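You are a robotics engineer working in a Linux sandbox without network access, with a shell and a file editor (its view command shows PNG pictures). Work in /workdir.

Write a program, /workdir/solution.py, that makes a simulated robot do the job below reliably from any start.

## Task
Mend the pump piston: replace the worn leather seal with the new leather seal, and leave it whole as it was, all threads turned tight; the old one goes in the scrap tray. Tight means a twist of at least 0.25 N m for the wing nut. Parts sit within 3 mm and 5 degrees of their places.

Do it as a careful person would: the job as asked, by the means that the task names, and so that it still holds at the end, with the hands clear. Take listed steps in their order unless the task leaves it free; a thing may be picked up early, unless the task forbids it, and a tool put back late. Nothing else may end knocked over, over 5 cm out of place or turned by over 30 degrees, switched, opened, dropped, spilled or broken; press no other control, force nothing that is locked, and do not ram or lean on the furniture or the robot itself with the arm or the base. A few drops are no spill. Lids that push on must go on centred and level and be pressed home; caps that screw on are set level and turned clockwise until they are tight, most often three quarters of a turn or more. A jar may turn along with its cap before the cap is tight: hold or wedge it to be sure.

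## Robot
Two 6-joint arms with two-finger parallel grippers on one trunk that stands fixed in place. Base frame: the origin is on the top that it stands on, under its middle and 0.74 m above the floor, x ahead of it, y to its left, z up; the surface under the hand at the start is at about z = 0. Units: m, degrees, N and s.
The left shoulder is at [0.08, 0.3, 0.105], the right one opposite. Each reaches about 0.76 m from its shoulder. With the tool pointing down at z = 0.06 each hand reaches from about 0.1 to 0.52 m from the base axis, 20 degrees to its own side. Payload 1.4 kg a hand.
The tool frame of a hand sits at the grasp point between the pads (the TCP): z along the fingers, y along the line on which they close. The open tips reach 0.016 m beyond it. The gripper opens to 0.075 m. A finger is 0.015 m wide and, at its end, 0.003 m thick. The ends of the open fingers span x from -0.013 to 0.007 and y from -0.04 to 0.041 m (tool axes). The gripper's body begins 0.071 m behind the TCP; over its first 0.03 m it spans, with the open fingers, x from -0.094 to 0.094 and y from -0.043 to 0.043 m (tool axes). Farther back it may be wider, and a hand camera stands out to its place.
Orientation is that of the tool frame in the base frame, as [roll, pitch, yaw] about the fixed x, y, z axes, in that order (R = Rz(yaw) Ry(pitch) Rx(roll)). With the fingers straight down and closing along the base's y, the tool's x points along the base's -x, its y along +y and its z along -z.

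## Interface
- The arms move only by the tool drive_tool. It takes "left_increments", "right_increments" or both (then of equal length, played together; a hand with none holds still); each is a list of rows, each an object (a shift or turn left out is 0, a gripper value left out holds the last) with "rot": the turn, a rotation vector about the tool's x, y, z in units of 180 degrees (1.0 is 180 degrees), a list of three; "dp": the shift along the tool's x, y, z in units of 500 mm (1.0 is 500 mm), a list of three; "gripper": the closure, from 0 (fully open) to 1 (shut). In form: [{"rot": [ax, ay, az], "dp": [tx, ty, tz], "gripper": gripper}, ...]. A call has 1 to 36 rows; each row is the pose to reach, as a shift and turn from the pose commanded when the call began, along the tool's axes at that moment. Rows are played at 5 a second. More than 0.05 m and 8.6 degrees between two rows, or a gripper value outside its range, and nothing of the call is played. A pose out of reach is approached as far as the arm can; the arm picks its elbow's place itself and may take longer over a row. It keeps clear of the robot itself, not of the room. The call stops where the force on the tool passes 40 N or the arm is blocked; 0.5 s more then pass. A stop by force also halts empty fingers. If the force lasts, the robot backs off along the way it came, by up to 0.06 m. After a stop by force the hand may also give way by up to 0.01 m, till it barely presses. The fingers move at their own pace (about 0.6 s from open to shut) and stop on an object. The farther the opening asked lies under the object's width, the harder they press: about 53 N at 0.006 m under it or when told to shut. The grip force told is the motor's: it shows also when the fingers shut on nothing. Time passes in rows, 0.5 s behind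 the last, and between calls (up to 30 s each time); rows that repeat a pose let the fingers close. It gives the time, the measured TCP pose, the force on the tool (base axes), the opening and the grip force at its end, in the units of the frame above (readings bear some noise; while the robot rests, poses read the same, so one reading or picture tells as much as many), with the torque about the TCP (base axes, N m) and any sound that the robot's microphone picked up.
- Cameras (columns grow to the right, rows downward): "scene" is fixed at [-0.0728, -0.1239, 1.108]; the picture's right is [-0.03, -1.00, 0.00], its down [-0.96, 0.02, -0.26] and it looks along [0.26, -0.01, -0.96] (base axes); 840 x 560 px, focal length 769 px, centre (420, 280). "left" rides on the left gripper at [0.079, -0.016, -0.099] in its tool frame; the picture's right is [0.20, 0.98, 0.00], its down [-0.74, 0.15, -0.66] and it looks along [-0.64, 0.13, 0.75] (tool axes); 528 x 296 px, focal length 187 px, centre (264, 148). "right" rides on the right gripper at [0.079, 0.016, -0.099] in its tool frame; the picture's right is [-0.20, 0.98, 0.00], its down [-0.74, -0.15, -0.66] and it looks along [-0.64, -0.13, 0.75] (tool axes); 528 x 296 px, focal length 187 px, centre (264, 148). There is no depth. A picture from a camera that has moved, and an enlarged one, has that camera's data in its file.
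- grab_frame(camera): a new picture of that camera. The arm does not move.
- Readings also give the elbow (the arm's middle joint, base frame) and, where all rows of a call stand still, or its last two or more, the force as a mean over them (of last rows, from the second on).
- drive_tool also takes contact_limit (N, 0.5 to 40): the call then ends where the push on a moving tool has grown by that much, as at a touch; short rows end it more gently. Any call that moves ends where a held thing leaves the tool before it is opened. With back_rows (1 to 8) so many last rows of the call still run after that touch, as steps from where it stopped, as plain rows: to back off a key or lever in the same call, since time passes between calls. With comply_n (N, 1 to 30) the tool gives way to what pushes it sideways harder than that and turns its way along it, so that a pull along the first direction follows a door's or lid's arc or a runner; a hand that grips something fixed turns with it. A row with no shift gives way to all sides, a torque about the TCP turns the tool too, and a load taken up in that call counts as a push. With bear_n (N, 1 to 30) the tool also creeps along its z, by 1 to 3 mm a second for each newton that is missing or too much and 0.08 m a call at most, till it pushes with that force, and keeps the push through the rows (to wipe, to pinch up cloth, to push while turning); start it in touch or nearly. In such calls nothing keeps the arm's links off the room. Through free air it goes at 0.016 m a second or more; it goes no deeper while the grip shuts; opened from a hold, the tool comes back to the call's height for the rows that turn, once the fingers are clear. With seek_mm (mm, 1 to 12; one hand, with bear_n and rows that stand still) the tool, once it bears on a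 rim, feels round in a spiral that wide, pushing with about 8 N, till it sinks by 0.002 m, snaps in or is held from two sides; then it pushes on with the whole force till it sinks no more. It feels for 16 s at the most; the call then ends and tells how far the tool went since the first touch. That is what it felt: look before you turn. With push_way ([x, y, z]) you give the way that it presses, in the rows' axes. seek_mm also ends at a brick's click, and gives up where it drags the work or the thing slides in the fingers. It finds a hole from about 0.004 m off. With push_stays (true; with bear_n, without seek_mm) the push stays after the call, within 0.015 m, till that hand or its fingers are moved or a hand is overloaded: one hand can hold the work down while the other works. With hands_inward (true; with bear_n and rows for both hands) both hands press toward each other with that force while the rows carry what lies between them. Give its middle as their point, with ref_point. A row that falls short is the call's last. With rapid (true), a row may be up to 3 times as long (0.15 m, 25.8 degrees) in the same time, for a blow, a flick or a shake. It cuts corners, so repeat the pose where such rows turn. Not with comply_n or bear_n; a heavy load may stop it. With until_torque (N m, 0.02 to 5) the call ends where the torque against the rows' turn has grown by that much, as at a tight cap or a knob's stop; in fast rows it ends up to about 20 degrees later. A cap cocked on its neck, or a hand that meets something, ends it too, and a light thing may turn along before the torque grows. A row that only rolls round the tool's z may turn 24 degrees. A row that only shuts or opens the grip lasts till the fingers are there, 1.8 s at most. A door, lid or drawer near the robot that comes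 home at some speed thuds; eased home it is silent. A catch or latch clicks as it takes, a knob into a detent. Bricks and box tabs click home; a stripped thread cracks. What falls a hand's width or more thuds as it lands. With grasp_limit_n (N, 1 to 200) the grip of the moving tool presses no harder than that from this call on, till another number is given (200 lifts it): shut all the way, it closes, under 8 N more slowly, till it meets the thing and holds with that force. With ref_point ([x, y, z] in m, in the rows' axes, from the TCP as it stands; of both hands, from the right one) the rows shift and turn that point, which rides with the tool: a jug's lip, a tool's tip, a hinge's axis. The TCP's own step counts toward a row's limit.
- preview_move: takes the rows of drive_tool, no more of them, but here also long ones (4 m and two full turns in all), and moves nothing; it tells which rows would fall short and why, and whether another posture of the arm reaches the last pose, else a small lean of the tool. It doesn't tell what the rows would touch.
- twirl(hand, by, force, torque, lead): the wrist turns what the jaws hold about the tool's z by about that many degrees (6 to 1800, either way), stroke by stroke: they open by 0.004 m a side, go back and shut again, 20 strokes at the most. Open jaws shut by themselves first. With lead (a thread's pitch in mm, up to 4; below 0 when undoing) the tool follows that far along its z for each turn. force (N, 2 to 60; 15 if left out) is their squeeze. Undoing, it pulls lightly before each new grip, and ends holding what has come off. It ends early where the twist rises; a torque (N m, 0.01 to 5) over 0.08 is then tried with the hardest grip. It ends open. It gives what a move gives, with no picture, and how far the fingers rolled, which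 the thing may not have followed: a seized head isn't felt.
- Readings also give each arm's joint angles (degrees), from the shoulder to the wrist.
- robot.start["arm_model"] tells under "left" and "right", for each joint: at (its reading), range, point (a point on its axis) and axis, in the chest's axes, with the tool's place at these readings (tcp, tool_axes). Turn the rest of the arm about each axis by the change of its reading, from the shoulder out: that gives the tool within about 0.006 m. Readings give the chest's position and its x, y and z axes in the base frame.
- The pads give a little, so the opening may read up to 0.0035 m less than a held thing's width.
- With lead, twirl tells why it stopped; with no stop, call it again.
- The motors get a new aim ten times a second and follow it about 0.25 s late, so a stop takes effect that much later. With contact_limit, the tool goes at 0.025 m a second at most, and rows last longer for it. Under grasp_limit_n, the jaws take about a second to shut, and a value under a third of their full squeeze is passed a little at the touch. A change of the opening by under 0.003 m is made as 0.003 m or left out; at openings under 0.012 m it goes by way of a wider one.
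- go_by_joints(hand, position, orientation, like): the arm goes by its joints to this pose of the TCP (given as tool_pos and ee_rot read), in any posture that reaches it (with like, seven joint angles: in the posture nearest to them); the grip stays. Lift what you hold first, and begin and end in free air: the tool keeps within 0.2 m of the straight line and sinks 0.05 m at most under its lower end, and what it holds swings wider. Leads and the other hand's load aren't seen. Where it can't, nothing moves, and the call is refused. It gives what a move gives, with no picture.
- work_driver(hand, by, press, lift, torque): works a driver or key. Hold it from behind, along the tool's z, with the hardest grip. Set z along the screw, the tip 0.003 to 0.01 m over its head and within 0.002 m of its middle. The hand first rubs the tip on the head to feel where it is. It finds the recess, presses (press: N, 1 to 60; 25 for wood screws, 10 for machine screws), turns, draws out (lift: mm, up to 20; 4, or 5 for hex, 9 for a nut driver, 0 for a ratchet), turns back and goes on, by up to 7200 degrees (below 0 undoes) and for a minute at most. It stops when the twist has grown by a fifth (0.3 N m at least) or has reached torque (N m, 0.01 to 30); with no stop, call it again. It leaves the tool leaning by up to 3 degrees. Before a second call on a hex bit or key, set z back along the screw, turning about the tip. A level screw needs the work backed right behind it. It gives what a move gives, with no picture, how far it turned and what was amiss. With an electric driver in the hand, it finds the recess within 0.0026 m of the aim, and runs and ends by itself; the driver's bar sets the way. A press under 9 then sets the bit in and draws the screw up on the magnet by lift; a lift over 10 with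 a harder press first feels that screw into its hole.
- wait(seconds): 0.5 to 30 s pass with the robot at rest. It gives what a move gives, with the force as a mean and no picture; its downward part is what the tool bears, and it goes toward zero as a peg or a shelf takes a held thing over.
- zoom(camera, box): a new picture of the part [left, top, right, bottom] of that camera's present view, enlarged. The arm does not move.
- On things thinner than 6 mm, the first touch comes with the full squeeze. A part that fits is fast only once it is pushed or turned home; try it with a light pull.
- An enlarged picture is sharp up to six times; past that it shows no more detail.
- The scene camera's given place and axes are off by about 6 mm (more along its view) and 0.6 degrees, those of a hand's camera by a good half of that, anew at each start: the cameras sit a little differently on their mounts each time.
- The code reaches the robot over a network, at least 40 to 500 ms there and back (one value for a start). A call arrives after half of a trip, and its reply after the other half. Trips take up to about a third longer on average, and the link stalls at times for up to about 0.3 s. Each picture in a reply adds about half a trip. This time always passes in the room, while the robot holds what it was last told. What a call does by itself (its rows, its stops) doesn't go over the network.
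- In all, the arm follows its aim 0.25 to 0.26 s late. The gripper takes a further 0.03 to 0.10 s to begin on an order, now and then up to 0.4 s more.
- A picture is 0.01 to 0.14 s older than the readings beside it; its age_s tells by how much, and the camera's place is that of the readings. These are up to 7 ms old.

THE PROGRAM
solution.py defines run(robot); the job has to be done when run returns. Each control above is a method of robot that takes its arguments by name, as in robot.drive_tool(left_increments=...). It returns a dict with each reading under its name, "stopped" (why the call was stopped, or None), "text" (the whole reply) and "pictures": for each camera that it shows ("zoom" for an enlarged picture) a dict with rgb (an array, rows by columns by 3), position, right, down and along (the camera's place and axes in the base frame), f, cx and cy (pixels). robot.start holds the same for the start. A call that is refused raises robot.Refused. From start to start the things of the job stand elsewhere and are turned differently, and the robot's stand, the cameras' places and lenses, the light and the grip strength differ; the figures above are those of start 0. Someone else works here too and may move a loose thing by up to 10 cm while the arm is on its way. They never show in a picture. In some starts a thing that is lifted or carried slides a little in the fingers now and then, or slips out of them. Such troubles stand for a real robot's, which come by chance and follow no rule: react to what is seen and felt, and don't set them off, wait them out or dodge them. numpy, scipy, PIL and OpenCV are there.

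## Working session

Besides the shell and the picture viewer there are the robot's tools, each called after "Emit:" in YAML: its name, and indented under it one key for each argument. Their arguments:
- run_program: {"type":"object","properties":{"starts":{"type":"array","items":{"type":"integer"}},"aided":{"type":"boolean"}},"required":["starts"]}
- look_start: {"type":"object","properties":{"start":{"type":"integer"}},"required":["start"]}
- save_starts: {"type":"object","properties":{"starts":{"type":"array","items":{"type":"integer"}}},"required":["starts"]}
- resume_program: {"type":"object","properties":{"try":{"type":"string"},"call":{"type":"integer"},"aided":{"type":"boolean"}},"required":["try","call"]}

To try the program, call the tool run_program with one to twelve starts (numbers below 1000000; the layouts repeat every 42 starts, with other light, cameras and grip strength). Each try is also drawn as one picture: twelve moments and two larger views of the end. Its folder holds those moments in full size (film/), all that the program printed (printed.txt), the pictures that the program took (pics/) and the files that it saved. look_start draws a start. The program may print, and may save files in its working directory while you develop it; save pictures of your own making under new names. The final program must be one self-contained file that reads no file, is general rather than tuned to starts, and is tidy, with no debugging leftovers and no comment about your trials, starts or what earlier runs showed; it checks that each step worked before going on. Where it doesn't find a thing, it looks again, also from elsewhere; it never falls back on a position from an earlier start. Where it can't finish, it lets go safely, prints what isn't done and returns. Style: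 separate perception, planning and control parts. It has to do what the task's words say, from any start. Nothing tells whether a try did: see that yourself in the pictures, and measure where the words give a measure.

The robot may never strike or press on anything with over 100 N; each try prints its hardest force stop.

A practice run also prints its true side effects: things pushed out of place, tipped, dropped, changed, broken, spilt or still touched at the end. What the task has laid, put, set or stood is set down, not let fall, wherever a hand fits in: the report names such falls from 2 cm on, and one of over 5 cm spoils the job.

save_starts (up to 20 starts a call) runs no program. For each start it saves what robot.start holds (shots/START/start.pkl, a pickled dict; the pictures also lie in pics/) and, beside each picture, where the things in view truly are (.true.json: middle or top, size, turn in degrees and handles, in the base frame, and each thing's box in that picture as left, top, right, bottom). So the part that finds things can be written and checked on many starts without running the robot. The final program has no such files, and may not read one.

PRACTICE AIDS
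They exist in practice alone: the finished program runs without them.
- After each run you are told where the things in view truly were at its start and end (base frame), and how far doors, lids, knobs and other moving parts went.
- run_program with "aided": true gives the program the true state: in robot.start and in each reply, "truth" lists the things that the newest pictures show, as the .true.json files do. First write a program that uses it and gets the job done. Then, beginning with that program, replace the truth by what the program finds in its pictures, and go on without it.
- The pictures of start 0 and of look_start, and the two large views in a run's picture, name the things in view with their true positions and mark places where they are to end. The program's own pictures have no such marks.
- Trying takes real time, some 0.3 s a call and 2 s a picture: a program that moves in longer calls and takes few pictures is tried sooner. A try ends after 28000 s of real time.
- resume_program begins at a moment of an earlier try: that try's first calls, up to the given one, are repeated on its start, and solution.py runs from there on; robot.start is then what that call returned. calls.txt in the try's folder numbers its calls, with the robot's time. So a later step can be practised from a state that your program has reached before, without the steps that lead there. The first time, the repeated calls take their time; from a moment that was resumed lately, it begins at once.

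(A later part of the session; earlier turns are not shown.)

View /workdir/runs/030_start47/film.png

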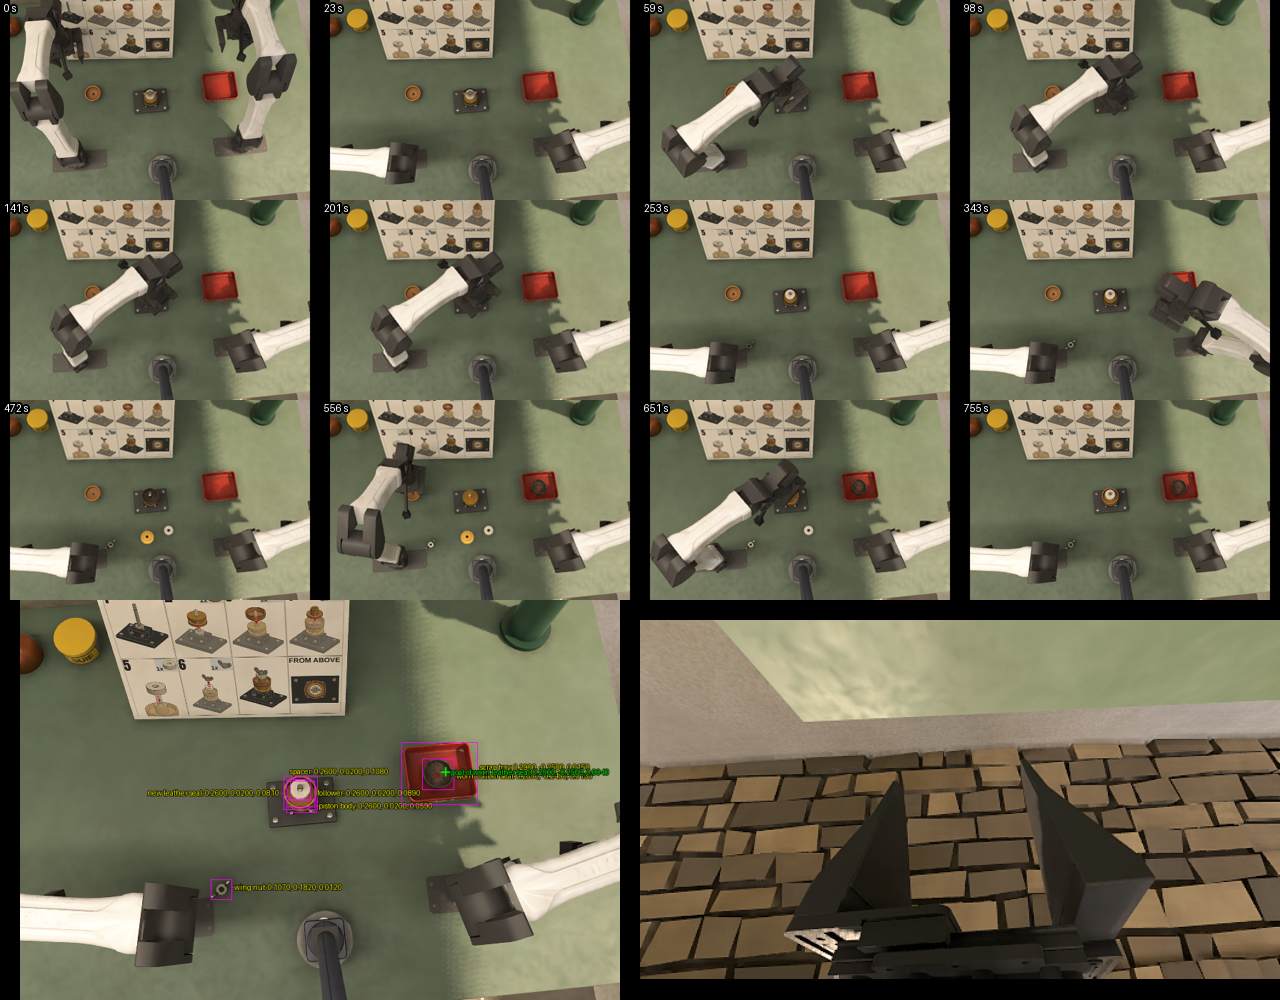

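```bash
cd /workdir && wc -l src/*.py && cat src/00_head.py src/10_geometry.py src/20_kinematics.py src/30_shapes.py
```

```text
   14 src/00_head.py
   90 src/10_geometry.py
  107 src/20_kinematics.py
  158 src/30_shapes.py
  169 src/40_things.py
   48 src/45_hand.py
  190 src/50_view.py
  123 src/55_finding.py
  273 src/60_planning.py
  189 src/70_control.py
  343 src/80_skills.py
  154 src/85_nut.py
  328 src/90_job.py
 2186 total
"""Mend the pump piston: swap the worn leather seal for the new one."""

import copy
import itertools
from collections import Counter
from dataclasses import dataclass
from functools import cache, cached_property

import cv2
import numpy as np
from scipy.optimize import least_squares
from scipy.spatial import ConvexHull
from scipy.spatial.transform import Rotation

# ======================================================================== geometry

MM = 1e-3
DEG = np.pi / 180
UP = np.array([0.0, 0.0, 1.0])


def unit(v):
    v = np.asarray(v, float)
    return v / np.maximum(np.linalg.norm(v, axis=-1, keepdims=True), 1e-12)


def turn(rotvec):
    return cv2.Rodrigues(np.asarray(rotvec, float).reshape(3, 1))[0]


def turn_z(angle):
    return turn([0.0, 0.0, angle])


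def rotvec_of(rotation):
    return Rotation.from_matrix(rotation).as_rotvec()


def rotvec_near(rotation, previous):
    """A rotation vector that goes on from a previous one, past a half turn if need be."""
    rotvec = rotvec_of(rotation)
    return min(rotvec, rotvec - 2 * np.pi * unit(rotvec), key=lambda r: np.linalg.norm(r - previous))


def nearest_rotation(matrix):
    u, _, vt = np.linalg.svd(matrix)
    return u @ vt


def turn_between(a, b):
    """The shortest rotation that takes the direction a to the direction b."""
    a, b = unit(a), unit(b)
    axis = np.cross(a, b)
    if np.linalg.norm(axis) < 1e-9:
        axis = np.cross(a, [1.0, 0.0, 0.0] if abs(a[0]) < 0.9 else [0.0, 1.0, 0.0])
        return np.eye(3) if a @ b > 0 else turn(unit(axis) * np.pi)
    return turn(unit(axis) * np.arctan2(np.linalg.norm(axis), a @ b))


def angle_between(a, b):
    return float(np.arccos(np.clip(unit(a) @ unit(b), -1.0, 1.0)))


def wrap(angle, period=2 * np.pi):
    return (angle + period / 2) % period - period / 2


def frame(rotation=None, position=(0.0, 0.0, 0.0)):
    pose = np.eye(4)
    if rotation is not None:
        pose[:3, :3] = rotation
    pose[:3, 3] = position
    return pose


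def inverse(pose):
    return frame(pose[:3, :3].T, -pose[:3, :3].T @ pose[:3, 3])


def apply(pose, points):
    return np.asarray(points, float) @ pose[:3, :3].T + pose[:3, 3]


def shifted(pose, shift):
    return frame(pose[:3, :3], pose[:3, 3] + np.asarray(shift, float))


def difference(pose, reference):
    """Shift and rotation vector, in the outer frame's axes, from reference to pose."""
    return np.r_[pose[:3, 3] - reference[:3, 3], rotvec_of(pose[:3, :3] @ reference[:3, :3].T)]


def displaced(pose, change):
    return frame(turn(change[3:]) @ pose[:3, :3], pose[:3, 3] + change[:3])


def heading(vector):
    return float(np.arctan2(vector[1], vector[0]))


def along(angle):
    return np.array([np.cos(angle), np.sin(angle), 0.0])


class Chain:
    """Forward and inverse kinematics of one arm, in the terms of its readings."""

    JOINTS = [0, 1, 3, 4, 5, 6]
    ELBOW_RANGE = 20 * DEG, 146 * DEG  # short of the stretched arm, and of the wrist meeting the shoulder

    def __init__(self, start, side):
        model = start["arm_model"][side]
        chest = np.array(start["chest position"])
        self.rest = np.radians(model["at"])[self.JOINTS]
        self.limits = np.radians(model["range"])[self.JOINTS]
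        self.limits[2] = self.ELBOW_RANGE
        self.points = np.array(model["point"])[self.JOINTS] + chest
        self.axes = unit(np.array(model["axis"])[self.JOINTS])
        self.tool = frame(nearest_rotation(np.array(model["tool_axes"]).T), model["tcp"] + chest)
        self.base = self.points[0]
        out = unit(np.cross(self.axes[1], UP))
        wrist = self.points[5] + self.axes[5] * ((self.points[4] - self.points[5]) @ self.axes[5])
        self.wrist = apply(inverse(self.tool), wrist)
        corners = [complex((p - self.base) @ out, p[2]) for p in (*self.points[1:4], wrist)]
        self.shoulder = corners[0]
        self.links = np.diff(corners)
        self.heading = heading(out)

    def walk(self, joints):
        """The tool's pose, and each joint's point and axis."""
        rotation, shift = np.eye(3), np.zeros(3)
        points, axes = [], []
        for point, axis, change in zip(self.points, self.axes, joints - self.rest):
            points.append(rotation @ point + shift)
            axes.append(rotation @ axis)
            rotation = rotation @ turn(axis * change)
            shift = points[-1] - rotation @ point
        return frame(rotation, shift) @ self.tool, np.array(points), np.array(axes)

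    def pose(self, joints):
        return self.walk(joints)[0]

    def jacobian(self, joints):
        pose, points, axes = self.walk(joints)
        return np.vstack([np.cross(axes, pose[:3, 3] - points).T, axes.T])

    def joints(self, pose):
        """The elbow-up joint angles for a pose, or None where the links are too short."""
        pointing = pose[:3, 2]
        wrist = apply(pose, self.wrist)
        bearing = heading(wrist - self.base)
        out = along(bearing)
        hand = complex(pointing @ out, pointing[2])
        upper, fore, drop = np.abs(self.links)
        span = complex((wrist - self.base) @ out, wrist[2]) - drop * hand / abs(hand) - self.shoulder
        cosine = (upper ** 2 + abs(span) ** 2 - fore ** 2) / (2 * upper * abs(span))
        if abs(cosine) > 0.998:
            return None
        elbow = upper * span / abs(span) * np.exp(1j * np.arccos(cosine))
        pitches = np.angle(self.links / np.array([elbow, span - elbow, hand]))
        change = np.zeros(6)
        change[0] = wrap(bearing - self.heading) * np.sign(self.axes[0, 2])
        change[1:4] = np.diff(np.r_[0.0, pitches])
        left = (turn(self.axes[0] * change[0]) @ turn(self.axes[1] * pitches[2])).T
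        left = left @ pose[:3, :3] @ self.tool[:3, :3].T
        lean, roll = self.axes[4], self.axes[5]
        change[4] = np.arctan2(np.cross(roll, left @ roll) @ lean, roll @ left @ roll)
        change[5] = rotvec_of(turn(-lean * change[4]) @ left) @ roll
        return self.rest + change

    def room(self, joints):
        """How far the joint that is nearest to an end of its range stays from it."""
        if joints is None:
            return -np.inf
        return float(min((joints - self.limits[:, 0]).min(), (self.limits[:, 1] - joints).min()))


class Calibration:
    """Where the tool truly is at given joint readings, learnt from sightings of a known thing.

    Its errors are the joints' zeros, a shift of the arm's base, and a shift and turn of the tool."""

    SPREAD = np.r_[[2 * DEG] * 6, 15 * MM, 15 * MM, 5 * MM, [3 * MM] * 3, [0.4 * DEG] * 3]
    NOISE = np.r_[[0.8 * MM] * 3, [0.25 * DEG] * 3]

    def __init__(self, chain):
        self.chain = chain
        self.errors = np.zeros(15)
        self.sightings = []

    def pose(self, joints, errors=None):
        errors = self.errors if errors is None else errors
        tool = self.chain.pose(joints + errors[:6]) @ displaced(np.eye(4), errors[9:])
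        return shifted(tool, errors[6:9])

    def joints(self, pose):
        flange = shifted(pose, -self.errors[6:9]) @ inverse(displaced(np.eye(4), self.errors[9:]))
        joints = self.chain.joints(flange)
        return None if joints is None else joints - self.errors[:6]

    def learn(self, joints, seen_from_tool, true_pose):
        self.sightings.append((joints, seen_from_tool, true_pose))

        def misfit(scaled):
            misses = [difference(self.pose(angles, scaled * self.SPREAD) @ seen, true) / self.NOISE
                      for angles, seen, true in self.sightings]
            return np.concatenate([*misses, scaled])

        scaled = least_squares(misfit, self.errors / self.SPREAD, loss="soft_l1", f_scale=2, max_nfev=12).x
        self.errors = scaled * self.SPREAD


# ======================================================================== shapes
# A shape tells where its edges lie for an eye, which points it hides from that eye and how far
# points stay from it. Shapes are given in mm and answer in m.

SKIN = 0.25 * MM


def circle(radius, height):
    count = int(np.clip(2 * np.pi * radius / (2.5 * MM), 16, 60))
    angles = (np.arange(count) + 0.5) * 2 * np.pi / count
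    cos, sin = np.cos(angles), np.sin(angles)
    return np.c_[radius * cos, radius * sin, np.full(count, height)], np.c_[-sin, cos, 0 * sin]


def segment(start, end):
    count = int(np.clip(np.linalg.norm(end - start) / (2.5 * MM), 2, 30))
    shares = (np.arange(count)[:, None] + 1) / (count + 1)
    return start + (end - start) * shares, np.tile(unit(end - start), (count, 1))


class Shape:
    def edges(self, eye):
        return []

    def hides(self, points, eye):
        return np.zeros(len(points), bool)

    def distance(self, points):
        return np.full(len(points), np.inf)

    def outline(self, eye):
        """Points and tangents of the edges that the shape itself leaves in sight."""
        points, tangents = (np.vstack(column) for column in zip(*self.edges(eye)))
        seen = ~self.hides(points, eye)
        return points[seen], tangents[seen]


class Wire(Shape):
    """Edges along a row of corners."""

    def __init__(self, corners):
        corners = np.array(corners, float) * MM
        self.segments = [segment(a, b) for a, b in zip(corners, corners[1:])]

    def edges(self, eye):
        return self.segments


class Tube(Shape):
    """An upright ring or cylinder, whose radii are smaller by taper at its foot."""

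    def __init__(self, inner, outer, low, high, taper=0.0):
        self.inner, self.outer, self.low, self.high = np.array([inner, outer, low, high]) * MM
        self.foot = self.outer - taper * MM
        self.slope = taper / (high - low)
        self.rings = [circle(self.outer, self.high), circle(self.foot, self.low)]
        if inner:
            self.rings.append(circle(self.inner, self.high))

    def edges(self, eye):
        grazing = (self.foot + self.slope * (eye[2] - self.low)) / max(np.hypot(*eye[:2]), MM)
        if abs(grazing) >= 1:
            return self.rings
        sides = [along(heading(eye) + sign * np.arccos(grazing)) for sign in (1, -1)]
        return self.rings + [segment(side * self.foot + UP * self.low,
                                     side * self.outer + UP * self.high) for side in sides]

    def hides(self, points, eye):
        rays = eye - points
        rise = np.where(np.abs(rays[:, 2]) < 1e-9, 1e-9, rays[:, 2])
        bounds = (np.array([[self.low + SKIN], [self.high - SKIN]]) - points[:, 2]) / rise
        enter, leave = np.maximum(bounds.min(0), 0), np.minimum(bounds.max(0), 1)
        nearest = -(points * rays)[:, :2].sum(1) / np.maximum((rays[:, :2] ** 2).sum(1), 1e-12)
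        stops = points + rays * np.array([enter, np.clip(nearest, enter, leave), leave])[..., None]
        radii = np.hypot(stops[..., 0], stops[..., 1]) + self.slope * (self.high - stops[..., 2])
        return (leave > enter) & (radii.min(0) < self.outer - SKIN) & (radii.max(0) > self.inner + SKIN)

    def distance(self, points):
        beside = np.hypot(points[:, 0], points[:, 1]) - self.outer
        beyond = np.maximum(self.low - points[:, 2], points[:, 2] - self.high)
        return np.maximum(beside, beyond)


class Block(Shape):
    """The convex hull of some corners. It has no edges to look for."""

    def __init__(self, corners):
        planes = ConvexHull(np.array(corners, float) * MM).equations
        self.planes = np.unique(planes.round(7), axis=0)

    def heights(self, points):
        return points @ self.planes[:, :3].T + self.planes[:, 3]

    def hides(self, points, eye):
        near, far = self.heights(points) + SKIN, self.heights(eye) + SKIN
        crossing = near / np.where(np.abs(near - far) < 1e-12, 1e-12, near - far)
        enter = np.where(near > far, crossing, 0).max(1, initial=0)
        leave = np.where(near <= far, crossing, 1).min(1, initial=1)
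        return enter < leave

    def distance(self, points):
        return self.heights(points).max(1)


def box(xs, ys, zs):
    return Block(list(itertools.product(xs, ys, zs)))


class Slab(Block):
    """A flat box with rounded edges, of which only the silhouette shows."""

    def __init__(self, half_x, half_y, height, rounding, corner=0.0):
        self.rounding, self.corner = rounding * MM, corner * MM
        self.half = np.array([half_x, half_y, height / 2]) * MM - self.rounding
        self.middle = UP * height / 2 * MM
        super().__init__((self.middle + self.half * list(itertools.product((-1, 1), repeat=3))) / MM)

    def edges(self, eye):
        found = []
        for length, side, level in itertools.product((0, 1), (-1, 1), (-1, 1)):
            way = np.eye(3)[length]
            outward = np.eye(3)[1 - length] * side + UP * level
            centre = self.middle + self.half * outward
            sight = (eye - centre) * (1 - way)
            across = unit(np.cross(way, sight))
            normal = unit(across * np.sign(across @ outward) + sight * self.rounding / (sight @ sight))
            if (normal * outward).min() >= 0:
                centre, half = centre + normal * self.rounding, way * (self.half - self.corner)
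                found.append(segment(centre - half, centre + half))
        return found

    def distance(self, points):
        return super().distance(points) - self.rounding


class Group(Shape):
    """Shapes that belong together, each given alone or with its pose."""

    def __init__(self, members):
        self.members = [m if isinstance(m, tuple) else (m, np.eye(4)) for m in members]

    def edges(self, eye):
        return [(apply(pose, points), tangents @ pose[:3, :3].T) for shape, pose in self.members
                for points, tangents in shape.edges(apply(inverse(pose), eye))]

    def hides(self, points, eye):
        hidden = super().hides(points, eye)
        for shape, pose in self.members:
            hidden |= shape.hides(apply(inverse(pose), points), apply(inverse(pose), eye))
        return hidden

    def distance(self, points):
        least = super().distance(points)
        for shape, pose in self.members:
            least = np.minimum(least, shape.distance(apply(inverse(pose), points)))
        return least
```

```bash
cd /workdir && cat src/40_things.py src/45_hand.py src/50_view.py
```

```text
# ======================================================================== the things

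@dataclass(frozen=True)
class Colour:
    """Called with a view, it tells from 0 to 1 how much each pixel shows this colour."""

    tint: tuple
    spread: tuple

    def __call__(self, view):
        return 1 / (1 + (np.square((view.tints - self.tint) / self.spread).sum(2) / 4) ** 2)


GREEN = Colour((0.0, 0.0, 0.0), (0.04, 0.06, 0.5))
BLACK = Colour((0.12, 0.13, -0.5), (0.04, 0.06, 0.3))
WHITE = Colour((0.16, 0.09, 0.55), (0.05, 0.08, 0.25))
BROWN = Colour((0.26, -0.05, -0.53), (0.06, 0.08, 0.3))
BRASS = Colour((0.39, -0.55, -0.3), (0.12, 0.22, 0.6))
TAN = Colour((0.47, -0.26, 0.05), (0.08, 0.11, 0.3))
RED = Colour((1.05, 0.0, -0.35), (0.25, 0.18, 0.4))


def ground(view):
    """The table, or the tray's floor."""
    return np.maximum(GREEN(view), RED(view))


def polish(view):
    """Bright steel mirrors what is around it, and shows only by its many edges."""
    return np.clip(cv2.GaussianBlur(np.max(view.edge_maps, axis=0), (0, 0), 2.5) / 2 - 0.25, 0, 1)


@dataclass(eq=False)
class Thing:
    """probes are colours, each with the points where it should show. symmetry is the turn after
    which the thing looks the same, 0 if it is round. grid is the step of a search for it."""

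    name: str
    shape: Shape
    probes: list
    symmetry: float
    grid: float


@dataclass(eq=False)
class Part(Thing):
    """A thing that goes on the rod. seat is the height of its foot there, width is what the jaws
    close on, tips is how high over its foot they end, and squeeze is their force. waist is the
    height at which it is widest, and rests are the tilts, in degrees, at which it lies if it topples."""

    radius: float
    seat: float
    width: float
    tips: float
    opening: float
    squeeze: float
    waist: float
    rests: tuple


@dataclass(eq=False)
class Toppled(Part):
    """A part that lies tilted on the table, as a thing of its own. lie is the part's pose in it."""

    part: Part
    tilt: int
    lie: np.ndarray


def upright(thing):
    return thing.part if isinstance(thing, Toppled) else thing


def edge_points(thing):
    return np.vstack([points for points, _ in thing.shape.edges(UP)])


@cache
def toppled(part, tilt):
    """A part tilted about its y axis. It is gripped along that axis, across its waist."""
    lie = frame(turn([0, tilt * DEG, 0])) @ frame(None, -UP * part.waist)
    height = -apply(lie, edge_points(part))[:, 2].min()
    lie = shifted(lie, UP * height)
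    changes = dict(shape=Group([(part.shape, lie)]), symmetry=2 * np.pi if tilt % 180 else part.symmetry,
                   width=2 * part.radius, tips=max(height - 7 * MM, 2 * MM), opening=OPEN)
    return Toppled(**(vars(part) | changes), part=part, tilt=tilt, lie=lie)


def lattice(xs, ys, zs):
    return np.array(list(itertools.product(xs, ys, zs)), float) * MM


def rounds(*radii_and_heights):
    return np.array([(along(angle) * radius + UP * height) * MM for radius, height in radii_and_heights
                     for angle in np.arange(10) * np.pi / 5])


def border(half_x, half_y, height):
    return np.vstack([lattice((-half_x, half_x), np.linspace(-0.7, 0.7, 4) * half_y, [height]),
                      lattice(np.linspace(-0.7, 0.7, 4) * half_x, (-half_y, half_y), [height])])


def bolt_head(x, y):
    rim = [(x + 5.9 * np.cos(a), y + 5.9 * np.sin(a)) for a in np.arange(7) * np.pi / 3]
    return Group([Wire([(*corner, 14) for corner in rim]),
                  Block([(*corner, z) for corner in rim for z in (10, 14)])])


def wing(side):
    profile = [(9, 1.3), (15.9, 3.3), (24.2, 13.3), (24, 19.2), (21.1, 23), (13.4, 21.4), (9.4, 13.2)]
    faces = [[(x, side * y, z) for y, z in profile] for x in (-1.9, 1.9)]
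    return Group([Block(faces[0] + faces[1]), Wire(faces[0]), Wire(faces[1])])


def on_board(shares, ys):
    """Points on the leaflet's sloping face, by their share of its height."""
    return np.array([(-96 + 136 * share, y, 265 * share) for share in shares for y in ys])


OPEN = 75 * MM
ROD_TOP = 127 * MM
THREAD_LEAD = 1.5 * MM
TRAY_FLOOR = 4 * MM

PISTON = Thing("piston", Group([
    Slab(45, 65, 10, 3), *(bolt_head(x, y) for x in (-32, 32) for y in (-52, 52)),
    box((-26, 26), (-29, 29), (10, 37)), Tube(0, 5, 30, 126), Tube(0, 4, 126, 127),
    Tube(0, 28, 46, 52), Tube(0, 17.7, 52, 65), Tube(0, 28, 65, 72)]),
    [(BLACK, border(37, 57, 8)), (GREEN, border(62, 82, 5)), (BRASS, rounds((20, 80), (27, 60)))],
    symmetry=np.pi, grid=10 * MM)

TRAY = Thing("scrap tray", Slab(54.3, 65.4, 30, 2.5, corner=10),
             [(RED, np.vstack([border(47, 57, 15), rounds((20, 15))])), (GREEN, border(72, 82, 15))],
             symmetry=np.pi, grid=10 * MM)

TRAY_WALLS = Group([box((side * 50, side * 55), (-65, 65), (0, 30)) for side in (1, -1)]
                   + [box((-55, 55), (side * 60, side * 65), (0, 30)) for side in (1, -1)])

BOARD = on_board((0, 1), (-210, 210))[[0, 1, 3, 2, 0]]
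LEAFLET = Thing("leaflet", Group([Wire(BOARD), Block([*BOARD, (96, -210, 0), (96, 210, 0)])]),
                [(WHITE, on_board((0.06, 0.25, 0.5), np.linspace(-195, 195, 10)) * MM),
                 (GREEN, np.vstack([lattice([-115], np.linspace(-200, 200, 10), [0]),
                                    lattice((-85, -55), (-235, 235), [0])]))],
                symmetry=np.pi, grid=20 * MM)

SEAL_SHAPE = Group([Tube(26.6, 30, 3, 17, taper=1.3), Tube(5.5, 25.5, 0, 4.4)])
WORN_SEAL, NEW_SEAL = (
    Part(name, SEAL_SHAPE, [(colour, rounds((13, 9), (24, 9))), (ground, rounds((42, 9)))], 0, 5 * MM,
         radius=30 * MM, seat=72 * MM, width=60 * MM, tips=4 * MM, opening=OPEN, squeeze=15,
         waist=10 * MM, rests=rests)
    for name, colour, rests in (("worn seal", BROWN, ()), ("new seal", TAN, (85, 180))))

FOLLOWER = Part("follower", Group([Tube(5.5, 24.5, 1.8, 6), Tube(5.5, 12, 6, 26)]),
                [(BRASS, rounds((19, 4), (9, 15))), (ground, rounds((36, 4)))], 0, 5 * MM,
                radius=25 * MM, seat=76 * MM, width=24 * MM, tips=12 * MM, opening=38 * MM, squeeze=40,
                waist=3.5 * MM, rests=(122, 180))

SPACER = Part("spacer", Tube(5.5, 17.2, 0, 12),
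              [(WHITE, rounds((12, 9))), (ground, rounds((27, 6)))], 0, 4 * MM,
              radius=17 * MM, seat=102 * MM, width=34 * MM, tips=3 * MM, opening=54 * MM, squeeze=40,
              waist=6 * MM, rests=(90,))

NUT = Part("wing nut", Group([Tube(5, 10, 0, 12), wing(1), wing(-1)]),
           [(polish, np.vstack([rounds((7.5, 8)), lattice([0], (-20, -15, 15, 20), (12, 17))])),
            (GREEN, rounds((36, 8)))], np.pi, 5 * MM,
           radius=25 * MM, seat=114 * MM, width=49 * MM, tips=6 * MM, opening=70 * MM, squeeze=60,
           waist=16 * MM, rests=(126,))


# ======================================================================== the hand
# Corners in the tool frame, in mm. A finger's y counts outward from its inner face.

DOWNWARD = np.diag([-1.0, 1.0, -1.0])
PAD = np.array([1.0, 0.0, 11.0]) * MM
KNUCKLE = [(-36, 0, -27), (-36, 12, -27), (10, 0, -27), (10, 14, -27)]
FINGER_TIP = [(7, 0, 15.7), (7, 2.7, 15.7), (-4.5, 0, 15.7), (-4.5, 2.7, 15.7),
              (-18, 0, 0), (-18, 5, 0), (8, 5.2, 0), *KNUCKLE]
FINGER_ROOT = [*KNUCKLE, *itertools.product((-94, 12), (0, 30), (-71, -55))]
FINGER_EDGES = [[(7, 2.7, 15), (7, 5.2, 0), (7, 7.2, -11)], [(7, 0, 15.7), (-4.5, 0, 15.7), (-18, 0, 0)]]
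HAND_BODY = [list(itertools.product(*spans)) for spans in (
    ((-94, 8), (-43, 43), (-101, -71)), ((-76, -12), (-32, 32), (-200, -101)),
    ((-12, 94), (-28, 28), (-120, -86)))]


def on_both_fingers(corners, gap):
    return [(np.array(corners, float) + [0, gap / MM / 2, 0]) * [1, side, 1] for side in (1, -1)]


def finger_edges(gap):
    return Group([Wire(corners) for edge in FINGER_EDGES for corners in on_both_fingers(edge, gap)])


def hand_blocks(gap):
    return [*on_both_fingers(FINGER_TIP, gap), *on_both_fingers(FINGER_ROOT, gap), *HAND_BODY]


def fingers_shape(gap):
    return Group([Block(corners) for corners in hand_blocks(gap)[:5]])


@cache
def hand_points(gap):
    """Points spread through the hand, for telling how near it comes to things."""
    corners = [np.array(block, float) for block in hand_blocks(gap)]
    between = [np.linspace(a, b, int(np.linalg.norm(b - a) / 10) + 2)
               for block in corners for a, b in itertools.combinations(block, 2)]
    points = np.vstack(corners + between)
    return points[np.unique(np.round(points / 14), axis=0, return_index=True)[1]] * MM


def grip_of(part, pitch):
    """The part's pose in the tool frame when it is taken with the fingers leaning by pitch."""
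    rotation = turn([0, -pitch, 0]) @ DOWNWARD
    height = part.tips + 6 * MM * abs(np.sin(pitch)) + 4.7 * MM * np.cos(pitch)
    return inverse(frame(rotation, UP * height - rotation @ PAD))


# ======================================================================== perception

class View:
    """A picture, with the pose that its camera is taken to have."""

    def __init__(self, picture, pose=None):
        self.rgb = np.ascontiguousarray(picture["rgb"])
        self.size = np.array(self.rgb.shape[1::-1])
        self.focal = float(picture["f"])
        self.centre = np.array([picture["cx"], picture["cy"]], float)
        axes = np.column_stack([picture["right"], picture["down"], picture["along"]])
        self.pose = frame(nearest_rotation(axes), picture["position"]) if pose is None else pose
        self.smooth = cv2.GaussianBlur(self.rgb.astype(np.float32), (0, 0), 0.7)
        self.maps = {}

    @property
    def eye(self):
        return self.pose[:3, 3]

    def project(self, points):
        """Pixel coordinates; what lies behind the camera lands far outside the picture."""
        local = apply(inverse(self.pose), points)
        pixels = self.centre + self.focal * local[..., :2] / np.maximum(local[..., 2:], MM)
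        return np.where(local[..., 2:] > MM, np.clip(pixels, -1e4, 1e4), -1e4)

    def ray(self, pixel):
        return unit(self.pose[:3, :3] @ np.r_[(pixel - self.centre) / self.focal, 1.0])

    def inside(self, pixels, margin=3):
        return ((pixels > margin) & (pixels < self.size - margin)).all(-1)

    def sample(self, pixels):
        grid = (pixels - 0.5).astype(np.float32)
        return cv2.remap(self.smooth, grid[..., 0], grid[..., 1], cv2.INTER_LINEAR,
                         borderMode=cv2.BORDER_REPLICATE)

    def normals(self, points, tangents):
        way = unit(self.project(points + 0.1 * MM * tangents) - self.project(points))
        return np.c_[-way[:, 1], way[:, 0]]

    @cached_property
    def edge_maps(self):
        """For twelve directions, how well each pixel shows an edge that faces that way."""
        blurred = cv2.GaussianBlur(self.smooth, (0, 0), 1.0)
        dx, dy = cv2.Sobel(blurred, -1, 1, 0) / 8, cv2.Sobel(blurred, -1, 0, 1) / 8
        slopes = [np.minimum(np.linalg.norm(dx * np.cos(angle) + dy * np.sin(angle), axis=2), 6)
                  for angle in np.arange(12, dtype=np.float32) * np.float32(np.pi / 12)]
        return [slopes[i] - 0.7 * slopes[(i + 6) % 12] for i in range(12)]

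    @cached_property
    def tints(self):
        """Each pixel's red-green, blue-green and brightness, as logarithms against the table's."""
        red, green, blue = np.moveaxis(np.log(self.smooth + 4), 2, 0)
        tints = np.dstack([red - green, blue - green, (red + green + blue) / 3])
        table = (tints[..., 0] < 0.03) & (tints[..., 0] + tints[..., 1] < -0.18)
        return tints - (np.median(tints[table], axis=0) if table.any() else 0.0)

    def likeness(self, colour, points):
        """From 0 to 1, how much each point shows a colour; unknown ones get a middling value."""
        pixels = self.project(points)
        inside = self.inside(pixels, 0)
        columns, rows = np.moveaxis(np.where(inside[..., None], pixels, 0).astype(int), -1, 0)
        if colour not in self.maps:
            self.maps[colour] = colour(self)
        return np.where(inside, self.maps[colour][rows, columns], 0.3)

    def reds(self):
        """The same view with nothing in it but the silhouettes of what is red."""
        view = copy.copy(self)
        view.smooth = np.dstack([np.clip(self.tints[..., 0] - 0.3, 0, 0.45) * 200] * 3).astype(np.float32)
        vars(view).pop("edge_maps", None)
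        return view

    def nearest_edges(self, pixels, normals, scale):
        """The offset along each normal to the likeliest edge near by, and its contrast."""
        steps = np.arange(-2 * scale - 3, 2 * scale + 3.01, 0.5)
        line = pixels[:, None] + normals[:, None] * steps[:, None]
        tangents = np.c_[normals[:, 1], -normals[:, 0]][:, None]
        profile = sum(self.sample(line + tangents * aside) for aside in (-1.5, 0, 1.5)) / 3
        pairs = profile[:, 1:] + profile[:, :-1]
        slope = np.linalg.norm(pairs[:, 2:] - pairs[:, :-2], axis=2) / 2
        before, middle, after = slope[:, :-2], slope[:, 1:-1], slope[:, 2:]
        offsets = steps[2:-3] + 0.25
        merit = np.sqrt(np.minimum(middle, 25)) * np.exp(-0.5 * (offsets / scale) ** 2)
        merit *= (middle >= before) & (middle > after)
        best = np.arange(len(pixels)), merit.argmax(1)
        bend = np.minimum(before[best] - 2 * middle[best] + after[best], -1e-6)
        fine = 0.5 * np.clip(0.5 * (before[best] - after[best]) / bend, -1, 1)
        return offsets[best[1]] + fine, middle[best] * (merit[best] > 0)


class Camera:
    """One of the robot's cameras. Each view gets the pose that the caller takes it to have."""

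    def __init__(self, robot, name):
        self.robot, self.name = robot, name
        self.whole = View(robot.start["pictures"][name])

    def picture(self, pose, points=None):
        """A new view, enlarged onto some points where they are given."""
        if points is None:
            return View(self.robot.grab_frame(camera=self.name)["pictures"][self.name], pose)
        size = self.whole.size
        pixels = np.clip(self.whole.project(apply(self.whole.pose @ inverse(pose), points)), 0, size)
        half = size / 2 * np.clip((np.ptp(pixels, axis=0) / size).max(), 1 / 4, 1)
        middle = np.clip((pixels.min(0) + pixels.max(0)) / 2, half, size - half)
        corners = [int(round(edge)) for edge in (*(middle - half), *(middle + half))]
        picture = self.robot.zoom(camera=self.name, box=corners)["pictures"]["zoom"]
        return View(picture, pose)


@dataclass
class Match:
    pose: np.ndarray
    support: float
    seen: float


def edges_in_sight(view, shape, pose, cover):
    """The outline's points and tangents that should show, and what share of it they are."""
    points, tangents = shape.outline(apply(inverse(pose), view.eye))
    points, tangents = apply(pose, points), tangents @ pose[:3, :3].T
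    seen = view.inside(view.project(points)) & ~cover.hides(points, view.eye)
    return points[seen], tangents[seen], float(seen.mean())


def slide(view, shape, pose, cover, reach):
    """Slides the outline over the picture by up to reach pixels; gives the best score and shift."""
    points, tangents = shape.outline(apply(inverse(pose), view.eye))
    points, tangents = apply(pose, points), tangents @ pose[:3, :3].T
    normals = view.normals(points, tangents)
    facing = np.round(np.arctan2(normals[:, 1], normals[:, 0]) / (np.pi / 12)).astype(int) % 12
    scores = np.zeros((2 * reach + 1, 2 * reach + 1), np.float32)
    seen = ~cover.hides(points, view.eye)
    for corner, index in zip(np.floor(view.project(points[seen])).astype(int) - reach, facing[seen]):
        (left, top), (right, bottom) = np.clip([corner, corner + 2 * reach + 1], 0, view.size)
        if right > left and bottom > top:
            x, y = left - corner[0], top - corner[1]
            patch = view.edge_maps[index][top:bottom, left:right]
            scores[y:y + bottom - top, x:x + right - left] += patch
    row, column = np.unravel_index(scores.argmax(), scores.shape)
    return float(scores.max()), np.array([column, row]) - reach


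def align(view, shape, pose, spread, cover, scales=(5, 3.5, 2.5, 2, 1.5, 1.2, 1.2)):
    """Draws the outline onto the picture's edges. spread is how far the pose may well be off."""
    start, stiffness = pose, 1 / np.square(spread)
    support = seen = 0.0
    for scale in scales:
        points, tangents, seen = edges_in_sight(view, shape, pose, cover)
        if len(points) < 12:
            return Match(pose, 0.0, seen)
        pixels, normals = view.project(points), view.normals(points, tangents)
        offsets, contrast = view.nearest_edges(pixels, normals, scale)
        trust = np.minimum(contrast / 10, 1) * (contrast > 2)
        local = apply(inverse(pose), points)
        for _ in range(4):
            points = apply(pose, local)
            misses = offsets - ((view.project(points) - pixels) * normals).sum(1)
            weights = trust / (1 + (misses / (0.4 * scale)) ** 2)
            ahead = apply(inverse(view.pose), points)
            pull = np.c_[normals, -(normals * ahead[:, :2]).sum(1) / ahead[:, 2]]
            pull = pull * view.focal / ahead[:, 2:] @ view.pose[:3, :3].T
            jacobian = np.c_[pull, np.cross(points - pose[:3, 3], pull)]
            pose = displaced(pose, np.linalg.solve(
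                jacobian.T * weights @ jacobian + np.diag(stiffness),
                jacobian.T * weights @ misses - stiffness * difference(pose, start)))
        support = float(np.mean(np.clip(contrast / 3 - 1, 0, 1) * np.exp(-(misses / 0.8) ** 4)))
    return Match(pose, support, seen)


def match(view, shape, guesses, spread, cover=Shape(), reach=15 * MM, swing=False):
    """Fits a shape near the best of some guessed poses. With swing, the guesses are off because
    the camera points another way than it is taken to; else the thing itself stands elsewhere."""
    tried = []
    for pose in guesses:
        middle = apply(pose, shape.outline(apply(inverse(pose), view.eye))[0].mean(0))
        sight, pixel = middle - view.eye, view.project(middle)
        pixels = int(min(reach * view.focal / np.linalg.norm(sight), 150)) + 1
        score, shift = slide(view, shape, pose, cover, pixels)
        ray = view.ray(pixel + shift)
        if swing:
            pose = frame(turn_between(sight, ray), view.eye) @ shifted(pose, -view.eye)
        elif abs(ray[2]) > 0.1:
            pose = shifted(pose, ray * sight[2] / ray[2] - sight)
        tried.append((score, pose))
    tried.sort(key=lambda entry: -entry[0])
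    return max((align(view, shape, pose, spread, cover) for _, pose in tried[:3]),
               key=lambda found: found.support)
```

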